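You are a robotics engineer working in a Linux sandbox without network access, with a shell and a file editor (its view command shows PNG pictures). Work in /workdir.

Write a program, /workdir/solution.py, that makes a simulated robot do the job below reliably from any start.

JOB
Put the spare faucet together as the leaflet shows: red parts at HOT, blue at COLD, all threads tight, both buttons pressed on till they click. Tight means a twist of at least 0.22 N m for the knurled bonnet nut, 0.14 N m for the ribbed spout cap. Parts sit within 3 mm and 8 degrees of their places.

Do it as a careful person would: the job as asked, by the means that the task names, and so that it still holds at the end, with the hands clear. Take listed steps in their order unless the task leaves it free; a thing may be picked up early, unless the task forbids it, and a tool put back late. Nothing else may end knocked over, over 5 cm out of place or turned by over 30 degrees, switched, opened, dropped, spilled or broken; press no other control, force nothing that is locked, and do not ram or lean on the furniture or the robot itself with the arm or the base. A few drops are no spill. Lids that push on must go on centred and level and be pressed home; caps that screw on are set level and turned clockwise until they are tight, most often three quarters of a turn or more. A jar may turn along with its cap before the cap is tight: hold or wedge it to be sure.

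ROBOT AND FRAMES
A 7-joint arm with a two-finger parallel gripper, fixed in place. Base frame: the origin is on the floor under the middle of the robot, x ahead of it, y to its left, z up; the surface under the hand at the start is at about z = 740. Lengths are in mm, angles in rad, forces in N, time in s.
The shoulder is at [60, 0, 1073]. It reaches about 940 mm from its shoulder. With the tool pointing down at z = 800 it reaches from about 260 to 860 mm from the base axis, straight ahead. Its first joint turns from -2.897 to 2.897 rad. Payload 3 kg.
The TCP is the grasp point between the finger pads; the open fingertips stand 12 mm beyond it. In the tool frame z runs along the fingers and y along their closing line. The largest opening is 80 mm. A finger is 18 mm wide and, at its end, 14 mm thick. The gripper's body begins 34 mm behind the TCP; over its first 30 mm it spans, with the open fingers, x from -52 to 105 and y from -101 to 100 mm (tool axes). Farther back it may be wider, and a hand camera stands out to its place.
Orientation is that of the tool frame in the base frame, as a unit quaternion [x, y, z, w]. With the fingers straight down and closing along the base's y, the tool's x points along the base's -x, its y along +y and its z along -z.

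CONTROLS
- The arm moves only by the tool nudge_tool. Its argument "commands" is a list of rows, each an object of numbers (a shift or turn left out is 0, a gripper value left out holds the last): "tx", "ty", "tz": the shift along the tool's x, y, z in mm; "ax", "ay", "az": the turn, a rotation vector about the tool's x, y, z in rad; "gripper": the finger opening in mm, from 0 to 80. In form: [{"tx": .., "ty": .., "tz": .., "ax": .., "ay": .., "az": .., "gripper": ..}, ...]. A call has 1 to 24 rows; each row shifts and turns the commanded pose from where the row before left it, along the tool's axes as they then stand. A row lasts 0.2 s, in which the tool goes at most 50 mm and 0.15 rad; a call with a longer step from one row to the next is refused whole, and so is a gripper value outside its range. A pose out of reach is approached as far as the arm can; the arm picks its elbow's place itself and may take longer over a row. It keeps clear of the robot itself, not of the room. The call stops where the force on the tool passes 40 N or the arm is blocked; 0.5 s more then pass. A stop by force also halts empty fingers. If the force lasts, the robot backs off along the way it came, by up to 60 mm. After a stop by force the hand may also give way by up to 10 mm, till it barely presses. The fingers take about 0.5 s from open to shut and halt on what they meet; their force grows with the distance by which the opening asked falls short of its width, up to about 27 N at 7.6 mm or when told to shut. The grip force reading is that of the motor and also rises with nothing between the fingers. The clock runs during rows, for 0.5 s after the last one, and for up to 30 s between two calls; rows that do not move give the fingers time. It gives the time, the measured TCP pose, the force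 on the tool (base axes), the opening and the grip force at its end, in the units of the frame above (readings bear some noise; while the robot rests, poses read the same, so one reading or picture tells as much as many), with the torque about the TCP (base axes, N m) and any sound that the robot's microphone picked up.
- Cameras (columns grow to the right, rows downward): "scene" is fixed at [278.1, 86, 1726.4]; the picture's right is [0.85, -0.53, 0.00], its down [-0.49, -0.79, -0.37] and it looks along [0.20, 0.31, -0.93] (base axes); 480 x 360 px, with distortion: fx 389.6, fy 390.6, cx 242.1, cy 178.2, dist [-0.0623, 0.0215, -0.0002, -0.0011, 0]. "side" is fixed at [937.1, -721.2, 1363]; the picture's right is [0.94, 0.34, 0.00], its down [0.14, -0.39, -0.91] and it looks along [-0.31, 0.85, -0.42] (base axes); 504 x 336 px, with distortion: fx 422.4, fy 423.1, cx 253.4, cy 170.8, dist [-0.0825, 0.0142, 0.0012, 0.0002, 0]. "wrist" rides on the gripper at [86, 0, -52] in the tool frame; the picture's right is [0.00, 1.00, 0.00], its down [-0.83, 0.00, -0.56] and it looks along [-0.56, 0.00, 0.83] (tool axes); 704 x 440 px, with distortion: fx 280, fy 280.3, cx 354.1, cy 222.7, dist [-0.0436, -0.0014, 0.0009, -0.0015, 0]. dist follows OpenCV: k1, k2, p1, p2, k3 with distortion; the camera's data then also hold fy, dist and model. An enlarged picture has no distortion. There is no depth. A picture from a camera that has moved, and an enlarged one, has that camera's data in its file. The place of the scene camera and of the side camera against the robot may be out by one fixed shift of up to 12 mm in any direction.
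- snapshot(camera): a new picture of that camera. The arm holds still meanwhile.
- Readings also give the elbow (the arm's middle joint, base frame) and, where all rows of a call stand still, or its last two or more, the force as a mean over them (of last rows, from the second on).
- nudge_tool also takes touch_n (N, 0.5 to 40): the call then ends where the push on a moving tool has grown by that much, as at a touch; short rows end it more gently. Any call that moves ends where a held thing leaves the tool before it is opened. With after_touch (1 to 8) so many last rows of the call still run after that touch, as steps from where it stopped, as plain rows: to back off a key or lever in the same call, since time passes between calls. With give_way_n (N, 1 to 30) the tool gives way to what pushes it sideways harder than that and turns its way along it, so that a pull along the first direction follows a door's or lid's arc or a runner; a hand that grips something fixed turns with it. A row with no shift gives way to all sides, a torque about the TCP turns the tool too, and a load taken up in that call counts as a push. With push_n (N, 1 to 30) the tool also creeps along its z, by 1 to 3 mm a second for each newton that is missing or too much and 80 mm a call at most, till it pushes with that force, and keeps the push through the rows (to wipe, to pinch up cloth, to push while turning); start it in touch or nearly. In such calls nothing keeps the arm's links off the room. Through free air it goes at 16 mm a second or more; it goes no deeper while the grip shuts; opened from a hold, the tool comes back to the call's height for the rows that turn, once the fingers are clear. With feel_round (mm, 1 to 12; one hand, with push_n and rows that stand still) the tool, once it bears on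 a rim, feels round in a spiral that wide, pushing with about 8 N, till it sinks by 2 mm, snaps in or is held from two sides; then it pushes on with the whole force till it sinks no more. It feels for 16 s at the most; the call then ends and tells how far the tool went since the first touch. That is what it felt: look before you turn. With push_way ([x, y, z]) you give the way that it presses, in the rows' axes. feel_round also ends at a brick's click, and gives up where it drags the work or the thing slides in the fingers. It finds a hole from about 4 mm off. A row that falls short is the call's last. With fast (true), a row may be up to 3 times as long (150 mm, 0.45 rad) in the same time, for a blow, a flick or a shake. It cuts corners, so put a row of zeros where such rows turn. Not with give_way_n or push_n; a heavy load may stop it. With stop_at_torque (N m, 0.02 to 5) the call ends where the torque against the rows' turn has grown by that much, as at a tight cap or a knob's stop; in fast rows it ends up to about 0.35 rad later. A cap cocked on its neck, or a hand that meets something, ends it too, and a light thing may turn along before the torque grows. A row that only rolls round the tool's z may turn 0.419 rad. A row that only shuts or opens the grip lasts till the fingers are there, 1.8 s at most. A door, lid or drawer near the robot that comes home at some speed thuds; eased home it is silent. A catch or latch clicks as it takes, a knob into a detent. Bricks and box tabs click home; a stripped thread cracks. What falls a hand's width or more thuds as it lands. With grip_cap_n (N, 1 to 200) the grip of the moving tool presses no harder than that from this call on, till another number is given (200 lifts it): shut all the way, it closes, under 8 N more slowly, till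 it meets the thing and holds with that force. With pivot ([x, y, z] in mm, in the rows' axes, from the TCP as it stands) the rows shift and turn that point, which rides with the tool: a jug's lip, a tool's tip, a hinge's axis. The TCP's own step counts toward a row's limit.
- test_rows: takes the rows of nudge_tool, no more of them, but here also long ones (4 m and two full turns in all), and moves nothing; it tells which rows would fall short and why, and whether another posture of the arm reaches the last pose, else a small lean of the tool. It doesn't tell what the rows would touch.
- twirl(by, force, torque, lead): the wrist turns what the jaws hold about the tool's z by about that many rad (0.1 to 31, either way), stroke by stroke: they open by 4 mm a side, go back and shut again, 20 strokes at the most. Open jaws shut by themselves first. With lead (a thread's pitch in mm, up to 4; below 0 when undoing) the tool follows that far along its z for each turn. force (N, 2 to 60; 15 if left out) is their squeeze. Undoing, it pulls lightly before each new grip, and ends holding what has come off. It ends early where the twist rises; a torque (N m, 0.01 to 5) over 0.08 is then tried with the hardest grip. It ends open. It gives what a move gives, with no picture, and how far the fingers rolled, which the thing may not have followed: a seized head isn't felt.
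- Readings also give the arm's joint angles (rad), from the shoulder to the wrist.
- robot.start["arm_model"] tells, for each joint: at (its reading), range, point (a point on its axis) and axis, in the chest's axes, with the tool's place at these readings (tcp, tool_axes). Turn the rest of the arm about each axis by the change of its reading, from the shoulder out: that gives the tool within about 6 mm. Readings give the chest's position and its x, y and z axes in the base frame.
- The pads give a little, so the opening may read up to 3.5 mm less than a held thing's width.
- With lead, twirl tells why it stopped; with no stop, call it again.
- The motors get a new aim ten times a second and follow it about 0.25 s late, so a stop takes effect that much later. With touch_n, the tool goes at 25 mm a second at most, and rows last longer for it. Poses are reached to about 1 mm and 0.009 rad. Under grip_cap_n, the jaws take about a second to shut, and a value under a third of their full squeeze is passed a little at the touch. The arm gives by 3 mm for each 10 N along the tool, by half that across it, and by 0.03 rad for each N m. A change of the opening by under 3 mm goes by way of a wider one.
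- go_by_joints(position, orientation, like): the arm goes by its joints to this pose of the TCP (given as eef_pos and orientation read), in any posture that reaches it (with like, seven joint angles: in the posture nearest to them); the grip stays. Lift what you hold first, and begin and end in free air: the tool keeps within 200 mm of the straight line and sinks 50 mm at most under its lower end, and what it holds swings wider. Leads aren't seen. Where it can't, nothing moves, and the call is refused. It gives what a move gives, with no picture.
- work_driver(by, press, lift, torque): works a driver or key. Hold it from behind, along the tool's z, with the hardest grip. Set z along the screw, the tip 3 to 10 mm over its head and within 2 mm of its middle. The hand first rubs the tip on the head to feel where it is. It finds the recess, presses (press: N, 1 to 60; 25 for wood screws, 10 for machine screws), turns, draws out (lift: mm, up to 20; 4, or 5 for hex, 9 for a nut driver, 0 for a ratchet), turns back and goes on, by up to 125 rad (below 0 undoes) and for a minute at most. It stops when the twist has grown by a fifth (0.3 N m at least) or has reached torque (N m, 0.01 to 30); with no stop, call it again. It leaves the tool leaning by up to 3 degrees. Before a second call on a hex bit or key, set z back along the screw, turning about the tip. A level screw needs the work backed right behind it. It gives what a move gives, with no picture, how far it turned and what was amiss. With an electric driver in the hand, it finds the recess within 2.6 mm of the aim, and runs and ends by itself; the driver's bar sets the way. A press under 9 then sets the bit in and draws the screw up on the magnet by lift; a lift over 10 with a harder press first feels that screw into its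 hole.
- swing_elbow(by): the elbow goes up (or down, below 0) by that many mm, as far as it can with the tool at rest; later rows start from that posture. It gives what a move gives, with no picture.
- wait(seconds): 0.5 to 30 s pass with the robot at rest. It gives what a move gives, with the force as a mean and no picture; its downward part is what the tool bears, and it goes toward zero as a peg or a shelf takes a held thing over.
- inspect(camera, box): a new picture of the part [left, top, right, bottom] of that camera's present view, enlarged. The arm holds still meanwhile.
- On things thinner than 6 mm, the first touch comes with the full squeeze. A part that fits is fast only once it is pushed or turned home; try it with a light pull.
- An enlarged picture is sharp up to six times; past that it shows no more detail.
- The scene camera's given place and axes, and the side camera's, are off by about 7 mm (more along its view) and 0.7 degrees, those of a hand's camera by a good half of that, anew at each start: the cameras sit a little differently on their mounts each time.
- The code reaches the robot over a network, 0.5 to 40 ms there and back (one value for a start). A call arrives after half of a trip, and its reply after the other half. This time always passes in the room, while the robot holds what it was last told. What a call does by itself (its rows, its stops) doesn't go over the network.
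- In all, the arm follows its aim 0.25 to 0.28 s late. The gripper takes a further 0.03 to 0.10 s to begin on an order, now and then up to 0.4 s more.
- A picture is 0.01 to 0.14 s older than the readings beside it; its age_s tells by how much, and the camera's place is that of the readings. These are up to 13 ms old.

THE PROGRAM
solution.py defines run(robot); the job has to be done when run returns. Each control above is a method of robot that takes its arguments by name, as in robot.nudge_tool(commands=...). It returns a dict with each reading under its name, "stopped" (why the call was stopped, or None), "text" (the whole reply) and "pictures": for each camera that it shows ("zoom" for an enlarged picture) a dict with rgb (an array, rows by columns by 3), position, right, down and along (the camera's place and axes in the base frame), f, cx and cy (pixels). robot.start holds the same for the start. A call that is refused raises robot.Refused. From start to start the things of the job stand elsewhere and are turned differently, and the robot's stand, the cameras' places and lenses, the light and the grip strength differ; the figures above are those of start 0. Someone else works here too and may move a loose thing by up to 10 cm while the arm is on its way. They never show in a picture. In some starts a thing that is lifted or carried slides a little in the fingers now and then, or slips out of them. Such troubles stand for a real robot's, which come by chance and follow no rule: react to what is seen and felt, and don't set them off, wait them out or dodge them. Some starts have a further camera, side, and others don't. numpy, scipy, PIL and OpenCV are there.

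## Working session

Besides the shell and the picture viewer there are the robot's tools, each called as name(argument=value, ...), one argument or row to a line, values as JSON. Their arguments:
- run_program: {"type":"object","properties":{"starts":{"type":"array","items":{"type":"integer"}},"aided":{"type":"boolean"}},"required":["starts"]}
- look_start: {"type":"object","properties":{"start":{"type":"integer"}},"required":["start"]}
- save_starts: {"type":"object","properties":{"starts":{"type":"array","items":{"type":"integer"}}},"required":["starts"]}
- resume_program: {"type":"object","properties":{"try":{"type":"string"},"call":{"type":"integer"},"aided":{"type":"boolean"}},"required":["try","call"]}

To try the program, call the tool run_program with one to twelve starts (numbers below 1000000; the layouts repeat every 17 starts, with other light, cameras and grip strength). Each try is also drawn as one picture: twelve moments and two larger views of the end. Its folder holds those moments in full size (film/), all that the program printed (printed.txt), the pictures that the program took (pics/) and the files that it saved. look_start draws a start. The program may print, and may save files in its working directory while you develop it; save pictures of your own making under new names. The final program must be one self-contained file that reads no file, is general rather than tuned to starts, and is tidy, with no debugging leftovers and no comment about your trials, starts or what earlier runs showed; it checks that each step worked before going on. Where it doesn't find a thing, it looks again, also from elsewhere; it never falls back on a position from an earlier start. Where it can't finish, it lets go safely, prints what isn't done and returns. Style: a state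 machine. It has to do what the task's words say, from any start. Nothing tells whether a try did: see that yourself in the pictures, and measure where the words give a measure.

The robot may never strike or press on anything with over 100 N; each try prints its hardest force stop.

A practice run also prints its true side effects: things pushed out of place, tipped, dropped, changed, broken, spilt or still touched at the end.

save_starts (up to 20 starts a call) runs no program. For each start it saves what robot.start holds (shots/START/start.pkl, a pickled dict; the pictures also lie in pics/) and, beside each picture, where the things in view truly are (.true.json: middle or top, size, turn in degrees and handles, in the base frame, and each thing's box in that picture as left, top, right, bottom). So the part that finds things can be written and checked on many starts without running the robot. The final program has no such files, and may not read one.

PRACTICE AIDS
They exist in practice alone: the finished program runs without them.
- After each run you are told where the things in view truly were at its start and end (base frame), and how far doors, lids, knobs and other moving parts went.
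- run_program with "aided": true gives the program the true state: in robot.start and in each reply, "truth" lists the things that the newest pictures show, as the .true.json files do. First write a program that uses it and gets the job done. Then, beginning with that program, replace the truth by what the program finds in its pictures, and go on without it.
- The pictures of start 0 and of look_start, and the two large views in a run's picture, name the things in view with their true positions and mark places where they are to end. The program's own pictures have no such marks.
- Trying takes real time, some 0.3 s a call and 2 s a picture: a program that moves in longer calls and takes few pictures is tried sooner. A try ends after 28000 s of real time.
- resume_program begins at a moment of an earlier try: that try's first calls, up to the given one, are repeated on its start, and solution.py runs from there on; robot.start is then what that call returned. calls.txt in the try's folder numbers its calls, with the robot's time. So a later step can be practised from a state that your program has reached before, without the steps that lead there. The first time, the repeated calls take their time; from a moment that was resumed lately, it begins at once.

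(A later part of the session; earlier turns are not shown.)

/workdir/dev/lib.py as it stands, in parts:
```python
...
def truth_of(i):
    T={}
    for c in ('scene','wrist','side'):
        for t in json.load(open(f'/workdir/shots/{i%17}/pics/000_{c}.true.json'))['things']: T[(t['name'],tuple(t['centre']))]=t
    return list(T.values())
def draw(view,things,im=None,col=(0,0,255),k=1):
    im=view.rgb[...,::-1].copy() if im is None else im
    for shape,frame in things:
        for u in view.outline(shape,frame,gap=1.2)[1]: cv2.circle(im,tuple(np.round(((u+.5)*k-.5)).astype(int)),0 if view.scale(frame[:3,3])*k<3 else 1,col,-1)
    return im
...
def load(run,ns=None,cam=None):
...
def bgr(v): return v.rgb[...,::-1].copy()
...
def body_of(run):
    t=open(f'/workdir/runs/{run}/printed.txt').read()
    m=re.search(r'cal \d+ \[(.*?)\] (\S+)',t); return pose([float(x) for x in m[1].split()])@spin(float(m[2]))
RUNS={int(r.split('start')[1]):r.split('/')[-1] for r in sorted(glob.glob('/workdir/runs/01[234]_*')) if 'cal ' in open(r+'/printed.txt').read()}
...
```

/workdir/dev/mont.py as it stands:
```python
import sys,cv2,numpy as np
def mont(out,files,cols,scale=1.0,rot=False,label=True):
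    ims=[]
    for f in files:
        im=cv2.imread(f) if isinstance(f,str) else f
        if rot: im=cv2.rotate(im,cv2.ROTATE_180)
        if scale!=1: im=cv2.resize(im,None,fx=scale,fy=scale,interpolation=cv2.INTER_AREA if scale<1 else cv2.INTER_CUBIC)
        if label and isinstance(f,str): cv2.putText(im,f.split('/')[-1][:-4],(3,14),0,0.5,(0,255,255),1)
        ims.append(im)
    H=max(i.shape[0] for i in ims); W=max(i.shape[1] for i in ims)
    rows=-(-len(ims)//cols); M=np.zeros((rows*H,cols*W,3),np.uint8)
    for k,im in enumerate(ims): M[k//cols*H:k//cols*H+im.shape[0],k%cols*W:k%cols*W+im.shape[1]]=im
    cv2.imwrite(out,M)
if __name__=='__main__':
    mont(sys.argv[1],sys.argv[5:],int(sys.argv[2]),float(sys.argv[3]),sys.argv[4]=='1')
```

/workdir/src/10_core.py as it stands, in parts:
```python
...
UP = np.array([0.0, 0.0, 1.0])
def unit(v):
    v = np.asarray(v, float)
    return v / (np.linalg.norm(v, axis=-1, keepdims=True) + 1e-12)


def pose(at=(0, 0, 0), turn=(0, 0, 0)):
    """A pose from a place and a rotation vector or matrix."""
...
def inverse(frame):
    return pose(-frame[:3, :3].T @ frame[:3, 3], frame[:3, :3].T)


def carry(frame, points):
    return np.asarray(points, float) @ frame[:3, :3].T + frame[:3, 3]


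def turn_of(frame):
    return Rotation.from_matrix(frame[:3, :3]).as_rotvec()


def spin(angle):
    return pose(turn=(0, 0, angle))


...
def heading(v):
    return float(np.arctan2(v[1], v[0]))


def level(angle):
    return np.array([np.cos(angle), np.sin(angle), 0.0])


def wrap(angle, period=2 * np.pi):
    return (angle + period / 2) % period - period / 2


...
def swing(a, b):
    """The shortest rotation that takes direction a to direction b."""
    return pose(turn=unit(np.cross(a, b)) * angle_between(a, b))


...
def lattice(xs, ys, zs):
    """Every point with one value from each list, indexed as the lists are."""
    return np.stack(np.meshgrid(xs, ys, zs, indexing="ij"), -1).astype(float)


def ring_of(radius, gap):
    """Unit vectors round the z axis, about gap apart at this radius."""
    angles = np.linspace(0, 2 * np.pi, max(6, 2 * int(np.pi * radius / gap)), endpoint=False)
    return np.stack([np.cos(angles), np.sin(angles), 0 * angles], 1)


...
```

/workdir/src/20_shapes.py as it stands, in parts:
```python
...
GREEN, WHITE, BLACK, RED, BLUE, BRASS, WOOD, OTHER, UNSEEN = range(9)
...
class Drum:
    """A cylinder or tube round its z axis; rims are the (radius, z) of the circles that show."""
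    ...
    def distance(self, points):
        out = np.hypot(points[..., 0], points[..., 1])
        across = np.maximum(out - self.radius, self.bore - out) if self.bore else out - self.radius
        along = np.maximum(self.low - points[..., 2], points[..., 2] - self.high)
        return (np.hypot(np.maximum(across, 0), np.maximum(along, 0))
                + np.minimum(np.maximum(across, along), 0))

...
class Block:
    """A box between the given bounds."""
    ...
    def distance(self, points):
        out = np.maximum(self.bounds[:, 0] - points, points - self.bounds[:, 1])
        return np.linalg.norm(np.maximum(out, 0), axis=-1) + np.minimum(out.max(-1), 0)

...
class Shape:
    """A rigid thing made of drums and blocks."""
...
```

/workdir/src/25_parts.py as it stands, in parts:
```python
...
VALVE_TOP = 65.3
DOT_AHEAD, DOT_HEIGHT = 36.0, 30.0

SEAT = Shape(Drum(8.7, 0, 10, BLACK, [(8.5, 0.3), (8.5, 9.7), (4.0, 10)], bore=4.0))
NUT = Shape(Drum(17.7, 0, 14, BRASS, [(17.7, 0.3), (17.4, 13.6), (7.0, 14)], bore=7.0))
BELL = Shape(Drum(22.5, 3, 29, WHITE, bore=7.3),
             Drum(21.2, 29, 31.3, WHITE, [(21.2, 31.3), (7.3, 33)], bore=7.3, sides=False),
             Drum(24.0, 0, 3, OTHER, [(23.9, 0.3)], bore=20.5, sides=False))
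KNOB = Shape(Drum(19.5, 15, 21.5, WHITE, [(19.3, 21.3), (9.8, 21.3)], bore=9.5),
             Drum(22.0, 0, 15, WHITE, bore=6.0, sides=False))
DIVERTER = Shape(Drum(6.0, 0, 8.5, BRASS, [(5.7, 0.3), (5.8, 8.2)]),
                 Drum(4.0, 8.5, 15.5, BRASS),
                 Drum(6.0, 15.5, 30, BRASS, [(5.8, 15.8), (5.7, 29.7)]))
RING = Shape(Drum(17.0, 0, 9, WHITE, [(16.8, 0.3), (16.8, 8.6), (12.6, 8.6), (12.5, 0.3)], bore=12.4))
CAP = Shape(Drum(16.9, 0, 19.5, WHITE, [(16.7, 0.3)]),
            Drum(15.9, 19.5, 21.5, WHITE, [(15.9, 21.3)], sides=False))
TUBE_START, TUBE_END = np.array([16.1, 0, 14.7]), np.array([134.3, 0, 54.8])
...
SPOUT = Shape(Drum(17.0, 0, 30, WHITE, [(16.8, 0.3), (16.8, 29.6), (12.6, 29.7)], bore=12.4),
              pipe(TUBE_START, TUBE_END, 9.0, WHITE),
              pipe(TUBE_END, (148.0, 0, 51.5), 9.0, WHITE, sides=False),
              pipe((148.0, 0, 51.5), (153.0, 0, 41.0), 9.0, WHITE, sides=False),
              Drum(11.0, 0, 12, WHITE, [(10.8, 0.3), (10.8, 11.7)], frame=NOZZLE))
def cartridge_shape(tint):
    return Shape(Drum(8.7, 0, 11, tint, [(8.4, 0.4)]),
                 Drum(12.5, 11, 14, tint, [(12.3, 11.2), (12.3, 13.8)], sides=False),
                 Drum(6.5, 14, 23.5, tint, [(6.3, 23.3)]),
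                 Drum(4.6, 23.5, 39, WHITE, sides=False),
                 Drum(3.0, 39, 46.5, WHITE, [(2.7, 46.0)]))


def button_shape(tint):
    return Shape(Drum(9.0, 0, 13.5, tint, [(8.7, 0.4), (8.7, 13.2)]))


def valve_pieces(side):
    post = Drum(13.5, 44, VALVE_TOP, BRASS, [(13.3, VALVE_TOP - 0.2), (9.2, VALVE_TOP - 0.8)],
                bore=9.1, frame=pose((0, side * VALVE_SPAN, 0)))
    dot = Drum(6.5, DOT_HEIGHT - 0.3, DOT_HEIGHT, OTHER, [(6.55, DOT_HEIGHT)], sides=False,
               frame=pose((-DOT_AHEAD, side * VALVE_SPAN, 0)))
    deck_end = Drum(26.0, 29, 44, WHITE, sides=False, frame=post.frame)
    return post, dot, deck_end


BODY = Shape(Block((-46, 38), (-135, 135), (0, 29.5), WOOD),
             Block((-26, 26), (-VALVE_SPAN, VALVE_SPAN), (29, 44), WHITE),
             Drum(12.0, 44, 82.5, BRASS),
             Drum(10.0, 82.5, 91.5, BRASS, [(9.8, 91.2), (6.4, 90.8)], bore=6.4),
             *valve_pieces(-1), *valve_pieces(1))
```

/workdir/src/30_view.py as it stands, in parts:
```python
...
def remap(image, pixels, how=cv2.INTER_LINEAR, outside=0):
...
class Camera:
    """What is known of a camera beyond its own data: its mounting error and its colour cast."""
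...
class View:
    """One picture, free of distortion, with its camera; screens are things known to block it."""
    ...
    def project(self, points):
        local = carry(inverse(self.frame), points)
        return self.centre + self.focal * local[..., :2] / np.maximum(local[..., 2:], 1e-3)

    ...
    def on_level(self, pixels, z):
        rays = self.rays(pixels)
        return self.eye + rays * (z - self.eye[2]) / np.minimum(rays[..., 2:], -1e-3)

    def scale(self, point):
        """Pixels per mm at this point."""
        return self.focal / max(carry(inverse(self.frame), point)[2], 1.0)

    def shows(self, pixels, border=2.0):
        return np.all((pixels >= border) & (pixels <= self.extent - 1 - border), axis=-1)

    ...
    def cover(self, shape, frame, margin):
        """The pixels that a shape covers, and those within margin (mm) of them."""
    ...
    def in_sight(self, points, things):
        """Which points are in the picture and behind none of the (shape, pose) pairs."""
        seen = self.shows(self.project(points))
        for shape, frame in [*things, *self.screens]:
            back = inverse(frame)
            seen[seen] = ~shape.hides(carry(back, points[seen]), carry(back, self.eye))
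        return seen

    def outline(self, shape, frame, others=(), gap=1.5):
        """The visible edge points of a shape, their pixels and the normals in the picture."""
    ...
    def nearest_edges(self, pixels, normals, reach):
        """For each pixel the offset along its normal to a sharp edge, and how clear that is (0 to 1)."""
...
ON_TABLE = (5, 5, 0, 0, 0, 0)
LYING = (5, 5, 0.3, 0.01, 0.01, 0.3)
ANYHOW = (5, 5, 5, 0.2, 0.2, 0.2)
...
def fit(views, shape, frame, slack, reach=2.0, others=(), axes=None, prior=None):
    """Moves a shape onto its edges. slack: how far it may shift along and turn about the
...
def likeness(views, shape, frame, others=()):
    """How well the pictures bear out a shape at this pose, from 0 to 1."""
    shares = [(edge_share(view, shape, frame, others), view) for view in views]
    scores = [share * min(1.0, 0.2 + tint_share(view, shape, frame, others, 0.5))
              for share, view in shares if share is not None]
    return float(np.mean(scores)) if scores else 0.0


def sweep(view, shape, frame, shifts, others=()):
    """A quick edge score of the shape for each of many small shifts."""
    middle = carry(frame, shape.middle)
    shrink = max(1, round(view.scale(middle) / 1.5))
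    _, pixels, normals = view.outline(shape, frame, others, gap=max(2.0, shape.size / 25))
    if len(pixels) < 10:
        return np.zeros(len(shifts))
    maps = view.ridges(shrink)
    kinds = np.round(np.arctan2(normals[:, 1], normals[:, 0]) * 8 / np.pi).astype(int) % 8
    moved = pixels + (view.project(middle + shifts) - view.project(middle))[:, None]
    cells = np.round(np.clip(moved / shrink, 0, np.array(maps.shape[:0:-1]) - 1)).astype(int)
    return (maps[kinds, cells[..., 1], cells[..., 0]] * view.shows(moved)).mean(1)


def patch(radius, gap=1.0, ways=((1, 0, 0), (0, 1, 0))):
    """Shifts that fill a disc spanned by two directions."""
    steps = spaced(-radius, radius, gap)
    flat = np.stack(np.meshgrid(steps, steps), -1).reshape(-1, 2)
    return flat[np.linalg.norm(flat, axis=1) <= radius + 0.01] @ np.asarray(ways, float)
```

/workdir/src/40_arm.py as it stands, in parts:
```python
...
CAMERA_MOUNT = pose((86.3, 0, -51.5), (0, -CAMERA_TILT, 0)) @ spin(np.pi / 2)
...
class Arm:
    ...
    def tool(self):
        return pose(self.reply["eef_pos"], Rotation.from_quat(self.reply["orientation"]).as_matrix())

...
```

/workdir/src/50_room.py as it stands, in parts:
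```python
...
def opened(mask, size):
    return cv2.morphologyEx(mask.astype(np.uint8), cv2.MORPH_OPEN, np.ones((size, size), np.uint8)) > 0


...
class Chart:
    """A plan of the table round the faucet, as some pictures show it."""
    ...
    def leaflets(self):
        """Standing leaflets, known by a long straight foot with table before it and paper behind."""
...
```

```bash
cd /workdir && cat >> dev/lib.py <<'EOF'
def split(i,vs):
    if RUNS[i].startswith('012'): return vs[:1]+vs[10:],vs[2:10]
    return vs[:1]+vs[2:-9],vs[-9:]
EOF
cat > dev/t4.py <<'EOF'
exec(open('/workdir/dev/lib.py').read())
from scipy.sparse import lil_matrix
# circles: (x,y,z,r) groups
names=['dot','rim_out','rim_in','mid_out','mid_in']
P0=np.array([[-36,101.6,30,6.55],[0,101.6,65.1,13.3],[0,101.6,64.5,9.2],[0,0,91.2,9.8],[0,0,90.8,6.4]])
data=[];X0=[]
for i in sorted(RUNS):
    vs=load(RUNS[i]); b=body_of(RUNS[i]); sv,cv=split(i,vs); m=[]
    for k,v in enumerate(cv):
        for g,p in enumerate(P0):
            for side in ((-1,1) if p[1] else (1,)):
                sp=ring_of(p[3],1.5); pts=carry(b,sp*p[3]+[p[0],side*p[1],p[2]]); ok=v.in_sight(pts,[(BODY,b)])
                if ok.mean()<0.5: continue
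                sp,pts=sp[ok],pts[ok]; px=v.project(pts); tg=(sp[:,[1,0,2]]*[-1,1,0])@b[:3,:3].T
                n=unit(v.project(pts+.1*tg)-px)[:,::-1]*[1,-1]; sc=v.scale(pts[0]); o,c=v.nearest_edges(px,n,0.7*sc)
                m.append((k,v,g,side,sp,px+o[:,None]*n,n*c[:,None]/sc))
    data.append((i,m,b,cv)); e=cv[0].camera.error; X0.append([*e[:3,3],*turn_of(e)*100,0,0,0,0])
pickle.dump((P0,X0,[(i,[(k,dict(told=v.told,f=v.focal,c=v.centre,pos=v.d['picture']['position'],age=v.d['picture'].get('age_s'),tool=v.d['tool']),*r) for k,v,*r in m],b) for i,m,b,cv in data]),open('/tmp/cal.pkl','wb'))
EOF
python3 dev/t4.py
cat > dev/t5.py <<'EOF'
exec(open('/workdir/dev/lib.py').read())
P0,X0,data=pickle.load(open('/tmp/cal.pkl','rb'))
def res(x,m,b,P,mode,zf=0,each=False,sh=None):
    e=pose(x[:3],x[3:6]/100); B=pose((b[0,3]+x[6],b[1,3]+x[7],740+zf*x[8]),b[:3,:3])@spin(x[9]/100); out=[]
    for k,v,g,side,sp,px,n in m:
        T=v['told'].copy()
        if mode: T[:3,3]=v['pos']
        p=P[g]; q=carry(inverse(T@e)@B,sp*p[3]+[p[0],side*p[1],p[2]]+(0 if sh is None else sh))
        out.append(((v['c']+v['f']*q[:,:2]/q[:,2:]-px)*n).sum(1))
    return out if each else np.concatenate(out+[[x[8]*.01]])
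for mode in (0,1):
  P=P0.copy(); X=np.array(X0)
  for it in range(4):
    for j,(i,m,b) in enumerate(data): X[j]=least_squares(res,X[j],args=(m,b,P,mode,1),loss='cauchy',f_scale=.2,max_nfev=15).x
    P=least_squares(lambda p:np.concatenate([res(X[j],m,b,p.reshape(5,4),mode,1) for j,(i,m,b) in enumerate(data)]+[(p-P0.ravel())*.1]),P.ravel(),loss='cauchy',f_scale=.2,max_nfev=5).x.reshape(5,4)
  print(mode,P)
  for j,(i,m,b) in enumerate(data):
    x=X[j]; o=''
    for k in range(9):
        mm=[a for a in m if a[0]==k]
        if mm: d=least_squares(lambda d:res(x,mm,b,P,mode,1,sh=np.r_[d,0]),[0,0],loss='cauchy',f_scale=.2).x; o+=f' {d[0]*100:3.0f},{d[1]*100:3.0f}'
    print(i,b[:2,3]+x[6:8],f'z{x[8]:.2f} yaw{1000*wrap(heading(b[:3,0])+x[9]/100,np.pi/4):.1f} med{np.median(abs(res(x,m,b,P,mode,1))):.3f}',o if mode==0 else '')
EOF
python3 dev/t5.py
```

```text
0 [[-35.97 101.63  29.74   6.53]
 [ -0.   101.56  65.18  13.4 ]
 [ -0.05 101.52  64.61   9.18]
 [  0.    -0.05  91.17   9.86]
 [ -0.07   0.06  90.58   6.35]]
0 [609.91 255.04] z0.65 yaw-1.1 med0.071    2,  4   1, -1  -4,  4  -4,-24   1, -2  -6, 12   1, -3  -0,  6
1 [392.42 540.93] z0.67 yaw3.8 med0.084    2, 10  -2, -1  21, -5  -1, 18  -2,-10   4,-11 -10,  9  -1,  2
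3 [ 576.29 -215.68] z0.47 yaw-1.7 med0.087    1, 23  -1, 13   1,-12  13,-10   2, -2   5,  8   2,  5 -13, -9  -3,-10
4 [660.07 105.32] z0.69 yaw3.1 med0.101  -16,  7   2,  4  -6, -9  -3, -6   3, 10  15,  4  13, -3 -32, -0  19,-20
5 [609.98 255.14] z0.71 yaw3.7 med0.074    1, 12  -1,  1  18,  6   1,  4  -3,-14   7, -6  -3,  4  -2, -1  -7,  2
6 [ 254.84 -660.03] z0.12 yaw1.7 med0.095    3, -2  -2,  8  -5, -5  11,  0  19,  3 -21, -6 -13,  5   5, -4
7 [321.84 682.14] z0.76 yaw0.4 med0.068    3, -5  -2, -1   5,  2  -6,  5  -3,  1   1,-11  -5,  0   6,  4
8 [710.02 255.  ] z0.70 yaw1.2 med0.066   -7,  8  -0, -1   4, -5  -5,  3   5,  1   5, -0   0, -5  -2,  4  -0, -5
9 [609.99 155.06] z-0.02 yaw-0.0 med0.076  -12,-12  -5,  7  -0, 14  -6,  1  15, -2   5, -2  -5, -1   4, -5  -3, -4
10 [357.26 505.48] z1.16 yaw1.5 med0.087   20, 21  -3, -4  11, -8   1, 27  -6, -8  -2,-11  -6,  4   5, -1  -2,  7
11 [392.73 611.3 ] z0.69 yaw-1.4 med0.092   -2,-25  -5,  4  -2,  8 -16, 26   9,  7   2,-21  -8, -2   8, -6  -1,  6
12 [610.1  255.01] z0.52 yaw-2.1 med0.069   -4, 11   2, -2 -10,-10  -2, -7   0,  4   2, 12   7, -1  -3,  1  -5, -9
13 [ 254.87 -610.15] z0.79 yaw-0.7 med0.071   10,  5  -1,  2   9, -5   3, 10  -9, -3   3,-15  -1,  1  -0, -2  -5, 22
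14 [321.86 611.51] z0.15 yaw-1.2 med0.062    1,-17  -1,  6  -2,  8  -1, -0  -0,  4   2,-14  -1, -4   0, -1  -0,  8
15 [709.7  155.37] z2.00 yaw-1.4 med0.123    4, 22 -10,  9  18,-10  -1, 19  -2,-11  27,-16 -15, 35  -5,-10   5,-42
1 [[-35.97 101.65  29.71   6.53]
 [  0.   101.57  65.17  13.4 ]
 [ -0.05 101.51  64.62   9.18]
 [ -0.04  -0.12  91.32   9.85]
 [ -0.09  -0.02  90.71   6.34]]
0 [609.51 255.45] z-0.06 yaw7.0 med0.097 
1 [392.05 541.3 ] z-0.31 yaw1.3 med0.070 
3 [ 575.79 -215.85] z-0.15 yaw-0.3 med0.077 
4 [660.67 105.37] z-0.21 yaw2.3 med0.110 
5 [610.41 254.94] z0.27 yaw-2.8 med0.091 
6 [ 254.98 -659.35] z0.05 yaw5.7 med0.125 
7 [322.16 682.34] z0.14 yaw4.8 med0.106 
8 [710.32 255.47] z0.32 yaw0.8 med0.066 
9 [610.34 154.81] z0.16 yaw-3.0 med0.076 
10 [356.97 505.81] z0.06 yaw2.0 med0.096 
11 [392.49 611.48] z-0.24 yaw-2.4 med0.089 
12 [609.87 254.88] z-0.10 yaw-4.1 med0.080 
13 [ 254.39 -610.54] z-0.25 yaw-2.0 med0.059 
14 [321.31 611.31] z-0.17 yaw0.1 med0.071 
15 [710.06 154.83] z0.94 yaw-1.3 med0.145 
```

```bash
cd /workdir && sed -i 's/DOT_AHEAD, DOT_HEIGHT = 36.0, 30.0/DOT_AHEAD, DOT_HEIGHT = 36.0, 29.8/; s/\[(13.3, VALVE_TOP - 0.2), (9.2, VALVE_TOP - 0.8)\]/[(13.4, VALVE_TOP - 0.1), (9.2, VALVE_TOP - 0.7)]/; s/\[(9.8, 91.2), (6.4, 90.8)\]/[(9.85, 91.2), (6.35, 90.6)]/' src/25_parts.py; ls runs/00[4-9]*/*sp*.pkl runs/01[01]*/*.pkl 2>/dev/null | tr '\n' ' '
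cat > dev/t6.py <<'EOF'
exec(open('/workdir/dev/lib.py').read())
ims=[]
for i in (0,1,7,9,11,15):
    vs=load(RUNS[i]); sv,cv=split(i,vs); t=[t for t in truth_of(i) if t['name']=='swing spout'][0]; c=np.array(t['centre'])
    sv=[v for v in sv[1:] if v.shows(v.project(c),60)]; sv.sort(key=lambda v:np.linalg.norm(v.eye-c))
    for v in (sv*2)[:2]:
        ims.append(cv2.getRectSubPix(bgr(v),(320,320),tuple(v.project(c))))
mont('view/a.png',ims,4,1.4)
EOF
python3 dev/t6.py
```

```text
runs/004_start0/swing_spout.pkl runs/005_start0/sp0.pkl runs/005_start0/sp1.pkl runs/005_start0/sp2.pkl runs/005_start0/sp3.pkl runs/006_start0/low_spout.pkl runs/008_start0/sp_0.pkl runs/008_start0/sp_1.pkl runs/008_start0/sp_2.pkl runs/008_start0/sp_3.pkl runs/008_start0/sp_4.pkl runs/008_start0/sp_5.pkl runs/009_start0/sp_0.pkl runs/009_start0/sp_1.pkl runs/009_start0/sp_2.pkl runs/009_start0/sp_3.pkl runs/009_start0/sp_4.pkl runs/009_start0/sp_5.pkl runs/009_start0/sp_a.pkl runs/009_start0/sp_b.pkl runs/010_start0/a.pkl runs/011_start0/a.pkl 
```

View /workdir/view/a.png

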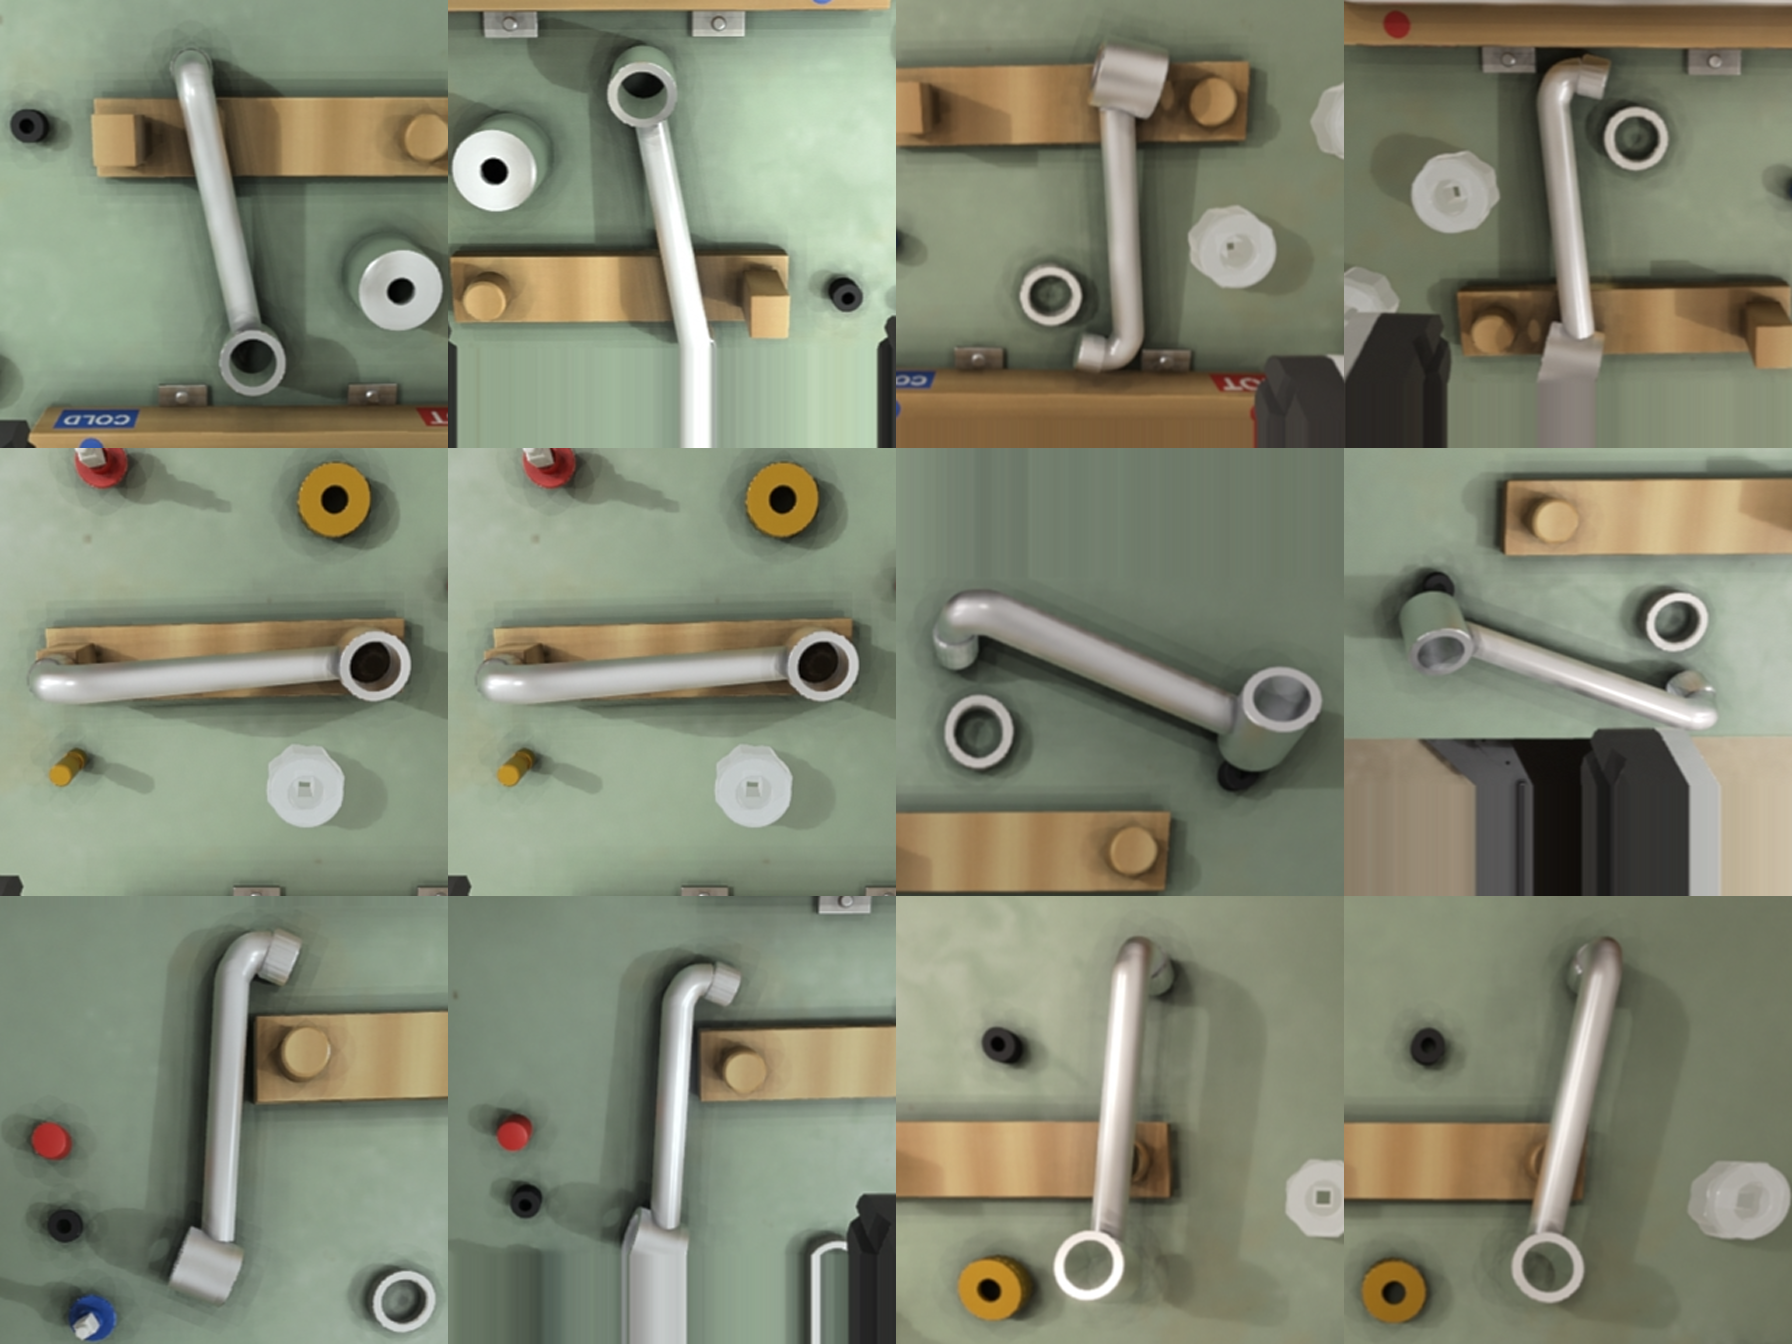

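```bash
cd /workdir && python3 - <<'EOF'
def sub(f,a,b):
    s=open(f).read(); assert a in s,(f,a); open(f,'w').write(s.replace(a,b,1))
sub('src/30_view.py','''    _, pixels, normals = view.outline(shape, frame, others, gap=max(2.0, shape.size / 25))''','''    points, pixels, normals = view.outline(shape, frame, others, gap=max(2.0, shape.size / 25))''')
sub('src/30_view.py','''    moved = pixels + (view.project(middle + shifts) - view.project(middle))[:, None]
''','''    moved = view.project(points + shifts[:, None])
''')
open('src/25_parts.py','a').write('''
SPOUT_REST = Shape(Block((-20, 20), (-90, 90), (0, 8), WOOD, lines=True),
                   Drum(11.0, 8, 26, WOOD, [(10.5, 25.7)], frame=pose((0, 68, 0))),
                   Block((-12, 12), (-82, -62), (8, 40), WOOD, lines=True))


@dataclass(eq=False)
class Hold:
    """A round stretch of a part that the fingers can take: where the TCP goes, its axis, its width."""
    at: tuple
    width: float
    axis: tuple = (0, 0, 1)


@dataclass(eq=False)
class Kind:
    """A sort of part. meets, lands and home are heights of its underside over the table:
    where it first meets the faucet, where it comes to lie when set on, and where it ends."""
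    name: str
    shape: Shape
    tint: int
    holds: list
    meets: float
    lands: float
    home: float
    either_way_up: bool = False
    up: tuple = (0, 0, 1)

    @cached_property
    def tilts(self):
        """The angles from upright at which a round part can lie still."""
        angles = np.radians(np.arange(-2, 183, 2))
        heights = np.array([((self.shape.middle - self.shape.hull) @ level(a)[[1, 2, 0]]).max() for a in angles])
        still = angles[1:-1][(heights[1:-1] < heights[:-2]) & (heights[1:-1] < heights[2:])]
        return still[still < 2] if self.either_way_up else still


RUBBER_SEAT = Kind("rubber seat", SEAT, BLACK, [Hold((0, 0, 13), 17.4)], 65.3, 44.0, 44.0, either_way_up=True)
BONNET_NUT = Kind("bonnet nut", NUT, BRASS, [Hold((0, 0, 12), 35.6)], 101.0, 63.0, 59.0)
CHROME_BELL = Kind("chrome bell", BELL, WHITE, [Hold((0, 0, 26), 45.0)], 101.0, 44.3, 44.3)
ACRYLIC_KNOB = Kind("acrylic knob", KNOB, WHITE, [Hold((0, 0, 12), 44.0)], 101.0, 78.2, 78.2)
BRASS_DIVERTER = Kind("diverter", DIVERTER, BRASS, [Hold((0, 0, 29), 12.0)], 91.5, 68.0, 68.0)
NYLON_RING = Kind("nylon ring", RING, WHITE, [Hold((0, 0, 11), 34.0)], 98.0, 44.0, 44.0, either_way_up=True)
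SPOUT_CAP = Kind("spout cap", CAP, WHITE, [Hold((0, 0, 15), 34.0)], 98.0, 88.5, 84.5)
SWING_SPOUT = Kind("spout", SPOUT, WHITE,
                   [Hold((78, 0, 35.7), 18.0, unit(TUBE_END - TUBE_START)), Hold((153, 0, 32), 22.0)],
                   98.0, 50.5, 50.5, up=(-0.21, 0, 0.978))
CARTRIDGES = {tint: Kind(f"{name} cartridge", cartridge_shape(tint), tint, [Hold((0, 0, 25), 13.0)], 65.3, 54.2, 54.2)
              for tint, name in ((RED, "red"), (BLUE, "blue"))}
BUTTONS = {tint: Kind(f"{name} button", button_shape(tint), tint, [Hold((0, 0, 16), 18.0)], 101.0, 95.6, 94.0)
           for tint, name in ((RED, "red"), (BLUE, "blue"))}
''')
open('src/60_find.py','a').write('''

@dataclass(eq=False)
class Part:
    """A part that was seen: where it is, and how well the pictures bore that out."""
    kind: Kind
    frame: np.ndarray
    score: float = 1.0

    @property
    def thing(self):
        return self.kind.shape, self.frame

    @property
    def middle(self):
        return carry(self.frame, self.kind.shape.middle)


def laid(shape, turn, place):
    """The pose of a shape that has this turn and lies on a level with its middle over a place."""
    offset = carry(turn, shape.middle) * [1, 1, 0] + UP * carry(turn, shape.hull)[:, 2].min()
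    return pose(place - offset) @ turn


def showing(views, shape, frame, most=3):
    """The views that show a shape best."""
    def merit(view):
        share = view.in_sight(carry(frame, shape.hull[::7]), []).mean()
        return share ** 3 * view.scale(frame[:3, 3]) * unit(view.eye - frame[:3, 3])[2]
    merits = np.array([merit(view) for view in views])
    return [views[k] for k in np.argsort(-merits)[:most] if merits[k] > max(0.3 * merits.max(), 0.2)]


def unexplained(view, tint, known):
    mask = view.tints == tint
    for shape, frame in known:
        mask &= ~view.cover(shape, frame, 0)
    return opened(mask, 2)


def seeds(view, kind, turn, floor, known):
    """Places on the table where a part with this turn would have its own tint, the best first."""
    middle = view.on_level(view.extent / 2, floor)
    points, normals, tints = kind.shape.spots
    points = points[(normals @ turn[2, :3] > 0.6) & (tints == kind.tint)]
    points = carry(laid(kind.shape, turn, np.zeros(3)), points[::1 + len(points) // 40])
    if not len(points):
        return []
    mask = unexplained(view, kind.tint, known).astype(np.uint8)
    stride = max(1, round(2 * view.scale(middle)))
    near = cv2.dilate(mask[::stride, ::stride], np.ones((int(kind.shape.size) | 1,) * 2, np.uint8))
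    places = view.on_level(np.argwhere(near)[:30000, ::-1] * stride, floor + points[:, 2].mean())
    places[:, 2] = floor
    share = remap(mask, view.project(places[:, None] + points), cv2.INTER_NEAREST).mean(1)
    found = []
    while len(found) < 25 and len(share) and share.max() > 0.4:
        found.append(places[share.argmax()])
        share[np.linalg.norm(places - found[-1], axis=1) < 14] = 0
    return found


def find_round(views, kind, floor, known, fallen=False):
    """All that looks like a part of this round kind, standing or else fallen."""
    turns = [spin(yaw) @ pose(turn=(0, tilt, 0)) for tilt in (kind.tilts[1:] if fallen else [0.0])
             for yaw in (np.arange(24) * np.pi / 12 if np.sin(tilt) > 0.1 else [0.0])]
    shifts, leads = patch(9.0, 0.9), []
    for view in views:
        for turn in turns:
            for place in seeds(view, kind, turn, floor, known):
                frame = laid(kind.shape, turn, place)
                scores = sweep(view, kind.shape, frame, shifts)
                leads.append(Part(kind, pose(shifts[scores.argmax()]) @ frame, scores.max()))
    parts = []
    for lead in apart(leads, 2.0 if fallen else 5.0)[:8]:
        near = showing(views, kind.shape, lead.frame)
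        frame = fit(near, kind.shape, lead.frame, LYING if fallen else ON_TABLE, 1.5, known)
        parts.append(Part(kind, frame, likeness(near, kind.shape, frame, known)))
    return parts


def apart(parts, distance):
    """The parts, best first, without those that lie within a distance of a better one."""
    kept = []
    for part in sorted(parts, key=lambda part: -part.score):
        if all(np.linalg.norm(part.middle - other.middle) > distance for other in kept):
            kept.append(part)
    return kept


def streaks(view, floor, known):
    """The two ends (at about the tube's height) of each long, narrow, pale streak in a picture."""
    scale = view.scale(view.on_level(view.extent / 2, floor + 25))
    depth = cv2.distanceTransform(unexplained(view, WHITE, known).astype(np.uint8), cv2.DIST_L2, 5) / scale
    ridge = (depth > 4) & (depth < 11.5) & (depth > cv2.dilate(depth, np.ones((5, 5), np.uint8)) - 0.9 / scale)
    lines = cv2.HoughLinesP(ridge.astype(np.uint8), 1, np.pi / 360, int(50 * scale), None, 70 * scale, 8 * scale)
    found = []
    for line in () if lines is None else lines:
        start, end = view.on_level(line.reshape(2, 2), floor + 25)
        points = view.on_level(np.argwhere(ridge)[:, ::-1], floor + 25) - (start + end) / 2
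        points = points[(np.linalg.norm(np.cross(points, unit(end - start)), axis=1) < 3)
                        & (np.linalg.norm(points, axis=1) < 75)] + (start + end) / 2
        way = np.linalg.svd(points - points.mean(0), full_matrices=False)[2][0]
        if all(np.linalg.norm(points.mean(0) - other) > 25 for other, _ in found):
            found.append((points.mean(0), way))
    return found


def find_spout(views, floor, known):
    """All that looks like the spout, however it lies: its tube is tried along each pale streak."""
    tube = inverse(pose((TUBE_START + TUBE_END) / 2) @ swing((1, 0, 0), TUBE_END - TUBE_START))
    leads = []
    for view in views:
        for middle, way in streaks(view, floor, known)[:3]:
            ray = unit(view.eye - middle)
            shifts = lattice(np.arange(-24, 25, 1.5), [-1.2, 0, 1.2], np.arange(-12, 33, 6)).reshape(-1, 3)
            shifts = shifts @ np.array([way, unit(np.cross(ray, way)), ray / ray[2]])
            tries = []
            for sign, rise, roll in lattice((-1, 1), (-0.05, 0.12, 0.32), (0, -0.4, 0.4, -1.57, 1.57)).reshape(-1, 3):
                along = unit(sign * way + rise * ray / ray[2])
                frame = (pose(middle) @ spin(heading(along)) @ pose(turn=(0, -np.arcsin(along[2]), 0))
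                         @ pose(turn=(roll, 0, 0)) @ tube)
                scores = sweep(view, SPOUT, frame, shifts)
                tries.append((scores.max(), view, pose(shifts[scores.argmax()]) @ frame))
            leads += sorted(tries, key=lambda lead: -lead[0])[:3]
    parts = []
    for _, view, frame in sorted(leads, key=lambda lead: -lead[0])[:8]:
        frame = fit([view], SPOUT, frame, ANYHOW, 3.0, known)
        near = showing(views, SPOUT, frame, 4)
        shifts = np.arange(-20, 20.1)[:, None] * unit(view.eye - carry(frame, SPOUT.middle))
        scores = sum(sweep(other, SPOUT, frame, shifts) for other in near)
        frame = pose(shifts[np.argmax(scores)]) @ frame
        for reach in (3.0, 1.5):
            frame = fit(near, SPOUT, frame, ANYHOW, reach, known)
        parts.append(Part(SWING_SPOUT, frame, likeness(near, SPOUT, frame, known)))
    return parts
''')
EOF
cat > dev/t7.py <<'EOF'
exec(open('/workdir/dev/lib.py').read())
ims=[];out={}
for i in sorted(RUNS):
    vs=load(RUNS[i]); sv,cv=split(i,vs); b=body_of(RUNS[i]); t=[t for t in truth_of(i) if t['name']=='swing spout'][0]; c=np.array(t['centre'])
    ch=Chart(b,sv); known=[(BODY,b)]+ch.leaflets(); t0=time.time()
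    ps=sorted(find_spout(sv[1:],b[2,3],known),key=lambda p:-p.score)
    if not ps: print(i,'none'); continue
    p=ps[0]; out[i]=p.frame
    print(i,f'{time.time()-t0:.1f}s',np.array([q.score for q in ps]),p.middle-c,f"{np.degrees(wrap(heading(p.frame[:3,0])+np.pi/2-np.radians(t['yaw']))):.1f}",f"{np.degrees(np.arccos(p.frame[2,2])):.0f}",t['tilt'])
    v=showing(sv[1:],SPOUT,p.frame)[0]; ims.append(cv2.getRectSubPix(draw(v,[p.thing]),(320,320),tuple(v.project(c))))
mont('view/a.png',ims,5,1.2); pickle.dump(out,open('/tmp/spouts.pkl','wb'))
EOF
python3 dev/t7.py
```

```text
0 6.2s [0.7  0.65 0.62 0.43 0.4  0.39 0.   0.  ] [-0.08  0.14 -1.79] 0.7 12 12
1 5.5s [0.55 0.55 0.45 0.34 0.3  0.   0.   0.  ] [ 0.49 -0.33 -0.15] -89.5 88 90
3 1.8s [0.68 0.68 0.61 0.55 0.48 0.4 ] [-0.02  1.04 -2.35] 0.5 12 12
4 1.7s [0.64 0.6  0.56 0.43 0.43 0.38] [-1.13  0.7  -2.81] 0.7 13 12
5 none
6 5.3s [0.71 0.71 0.7  0.68 0.58 0.47 0.46 0.46] [ 0.24 -0.26 -1.85] 0.7 12 12
7 2.3s [0.63 0.51 0.48 0.45 0.4  0.38 0.37 0.11] [ 1.35 -0.41 -4.84] 0.2 3 0
8 1.7s [0.58 0.54 0.51 0.51 0.5  0.4 ] [-0.33 -0.35 -3.89] 1.5 14 12
9 2.1s [0.69 0.69 0.64 0.6  0.52 0.43 0.   0.  ] [-0.41  0.03 -1.51] 4.2 25 26
10 4.8s [0.61 0.6  0.6  0.41 0.41 0.38 0.33 0.26] [ 0.29  0.2  -1.19] 0.0 12 13
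11 3.6s [0.63 0.62 0.62 0.53 0.46 0.32 0.32 0.3 ] [ 1.7  -1.12 -1.8 ] -89.8 91 90
12 1.9s [0.57 0.52 0.52 0.29 0.25 0.22] [-2.74 -1.63 -9.63] -0.1 13 12
13 1.7s [0.62 0.59 0.55 0.52 0.51 0.44] [ 2.    0.11 -8.72] -0.4 18 12
14 2.1s [0.74 0.73 0.58 0.52 0.5  0.48 0.28 0.17] [-0.23 -0.77 -1.85] 1.1 13 12
15 2.2s [0.41 0.39 0.36 0.35 0.34 0.33 0.19 0.  ] [ 4.95 -0.35 -2.02] -4.3 26 20
```

View /workdir/view/a.png

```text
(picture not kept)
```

```bash
cd /workdir && cat >> dev/lib.py <<'EOF'
_x=np.load('/workdir/dev/fix_mix.npy'); CAM0=Camera(); CAM0.error=pose(_x[:3],_x[3:6]/100)
def old(f):
    p=pickle.load(open(f'/workdir/runs/{f}.pkl','rb')); v=View(p,CAM0)
    v.tool=pose(p['tcp'],(v.told@inverse(CAMERA_MOUNT))[:3,:3]); v.told=v.tool@CAMERA_MOUNT; return v
EOF
cat > dev/t8.py <<'EOF'
exec(open('/workdir/dev/lib.py').read())
S=pickle.load(open('/tmp/spouts.pkl','rb'))
vs=[old(f) for f in ('004_start0/swing_spout','005_start0/sp0','005_start0/sp1','005_start0/sp2','005_start0/sp3','006_start0/low_spout')]
f=fit(vs,SPOUT,S[0],ANYHOW,2.5); f=fit(vs,SPOUT,f,ANYHOW,1.0); print(f, carry(f,SPOUT.hull)[:,2].min())
ims=[draw(v,[(SPOUT,f)]) for v in vs]
for i in (11,1):
    sv,cv=split(i,load(RUNS[i])); v=showing(sv[1:],SPOUT,S[i])[0]
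    g=lattice(np.arange(-20,170,.135),[0],np.arange(72,-5,-.135))[:,0].transpose(1,0,2)
    im=remap(v.rgb,v.project(carry(S[i],g)),cv2.INTER_CUBIC)[...,::-1].copy()
    d=SPOUT.distance(g); im[abs(d)<0.1]=(0,0,255); cv2.imwrite(f'/tmp/s{i}.png',im)
mont('/tmp/a.png',ims,3,0.667)
cv2.imwrite('view/a.png',np.vstack([cv2.imread('/tmp/a.png')[:,:1400],cv2.imread('/tmp/s11.png')[:,:1400]]))
EOF
python3 dev/t8.py
```

```text
[[ -0.96   0.19  -0.21 530.08]
 [ -0.2   -0.98  -0.01 240.03]
 [ -0.21   0.04   0.98 743.13]
 [  0.     0.     0.     1.  ]] 737.2468819351031
```

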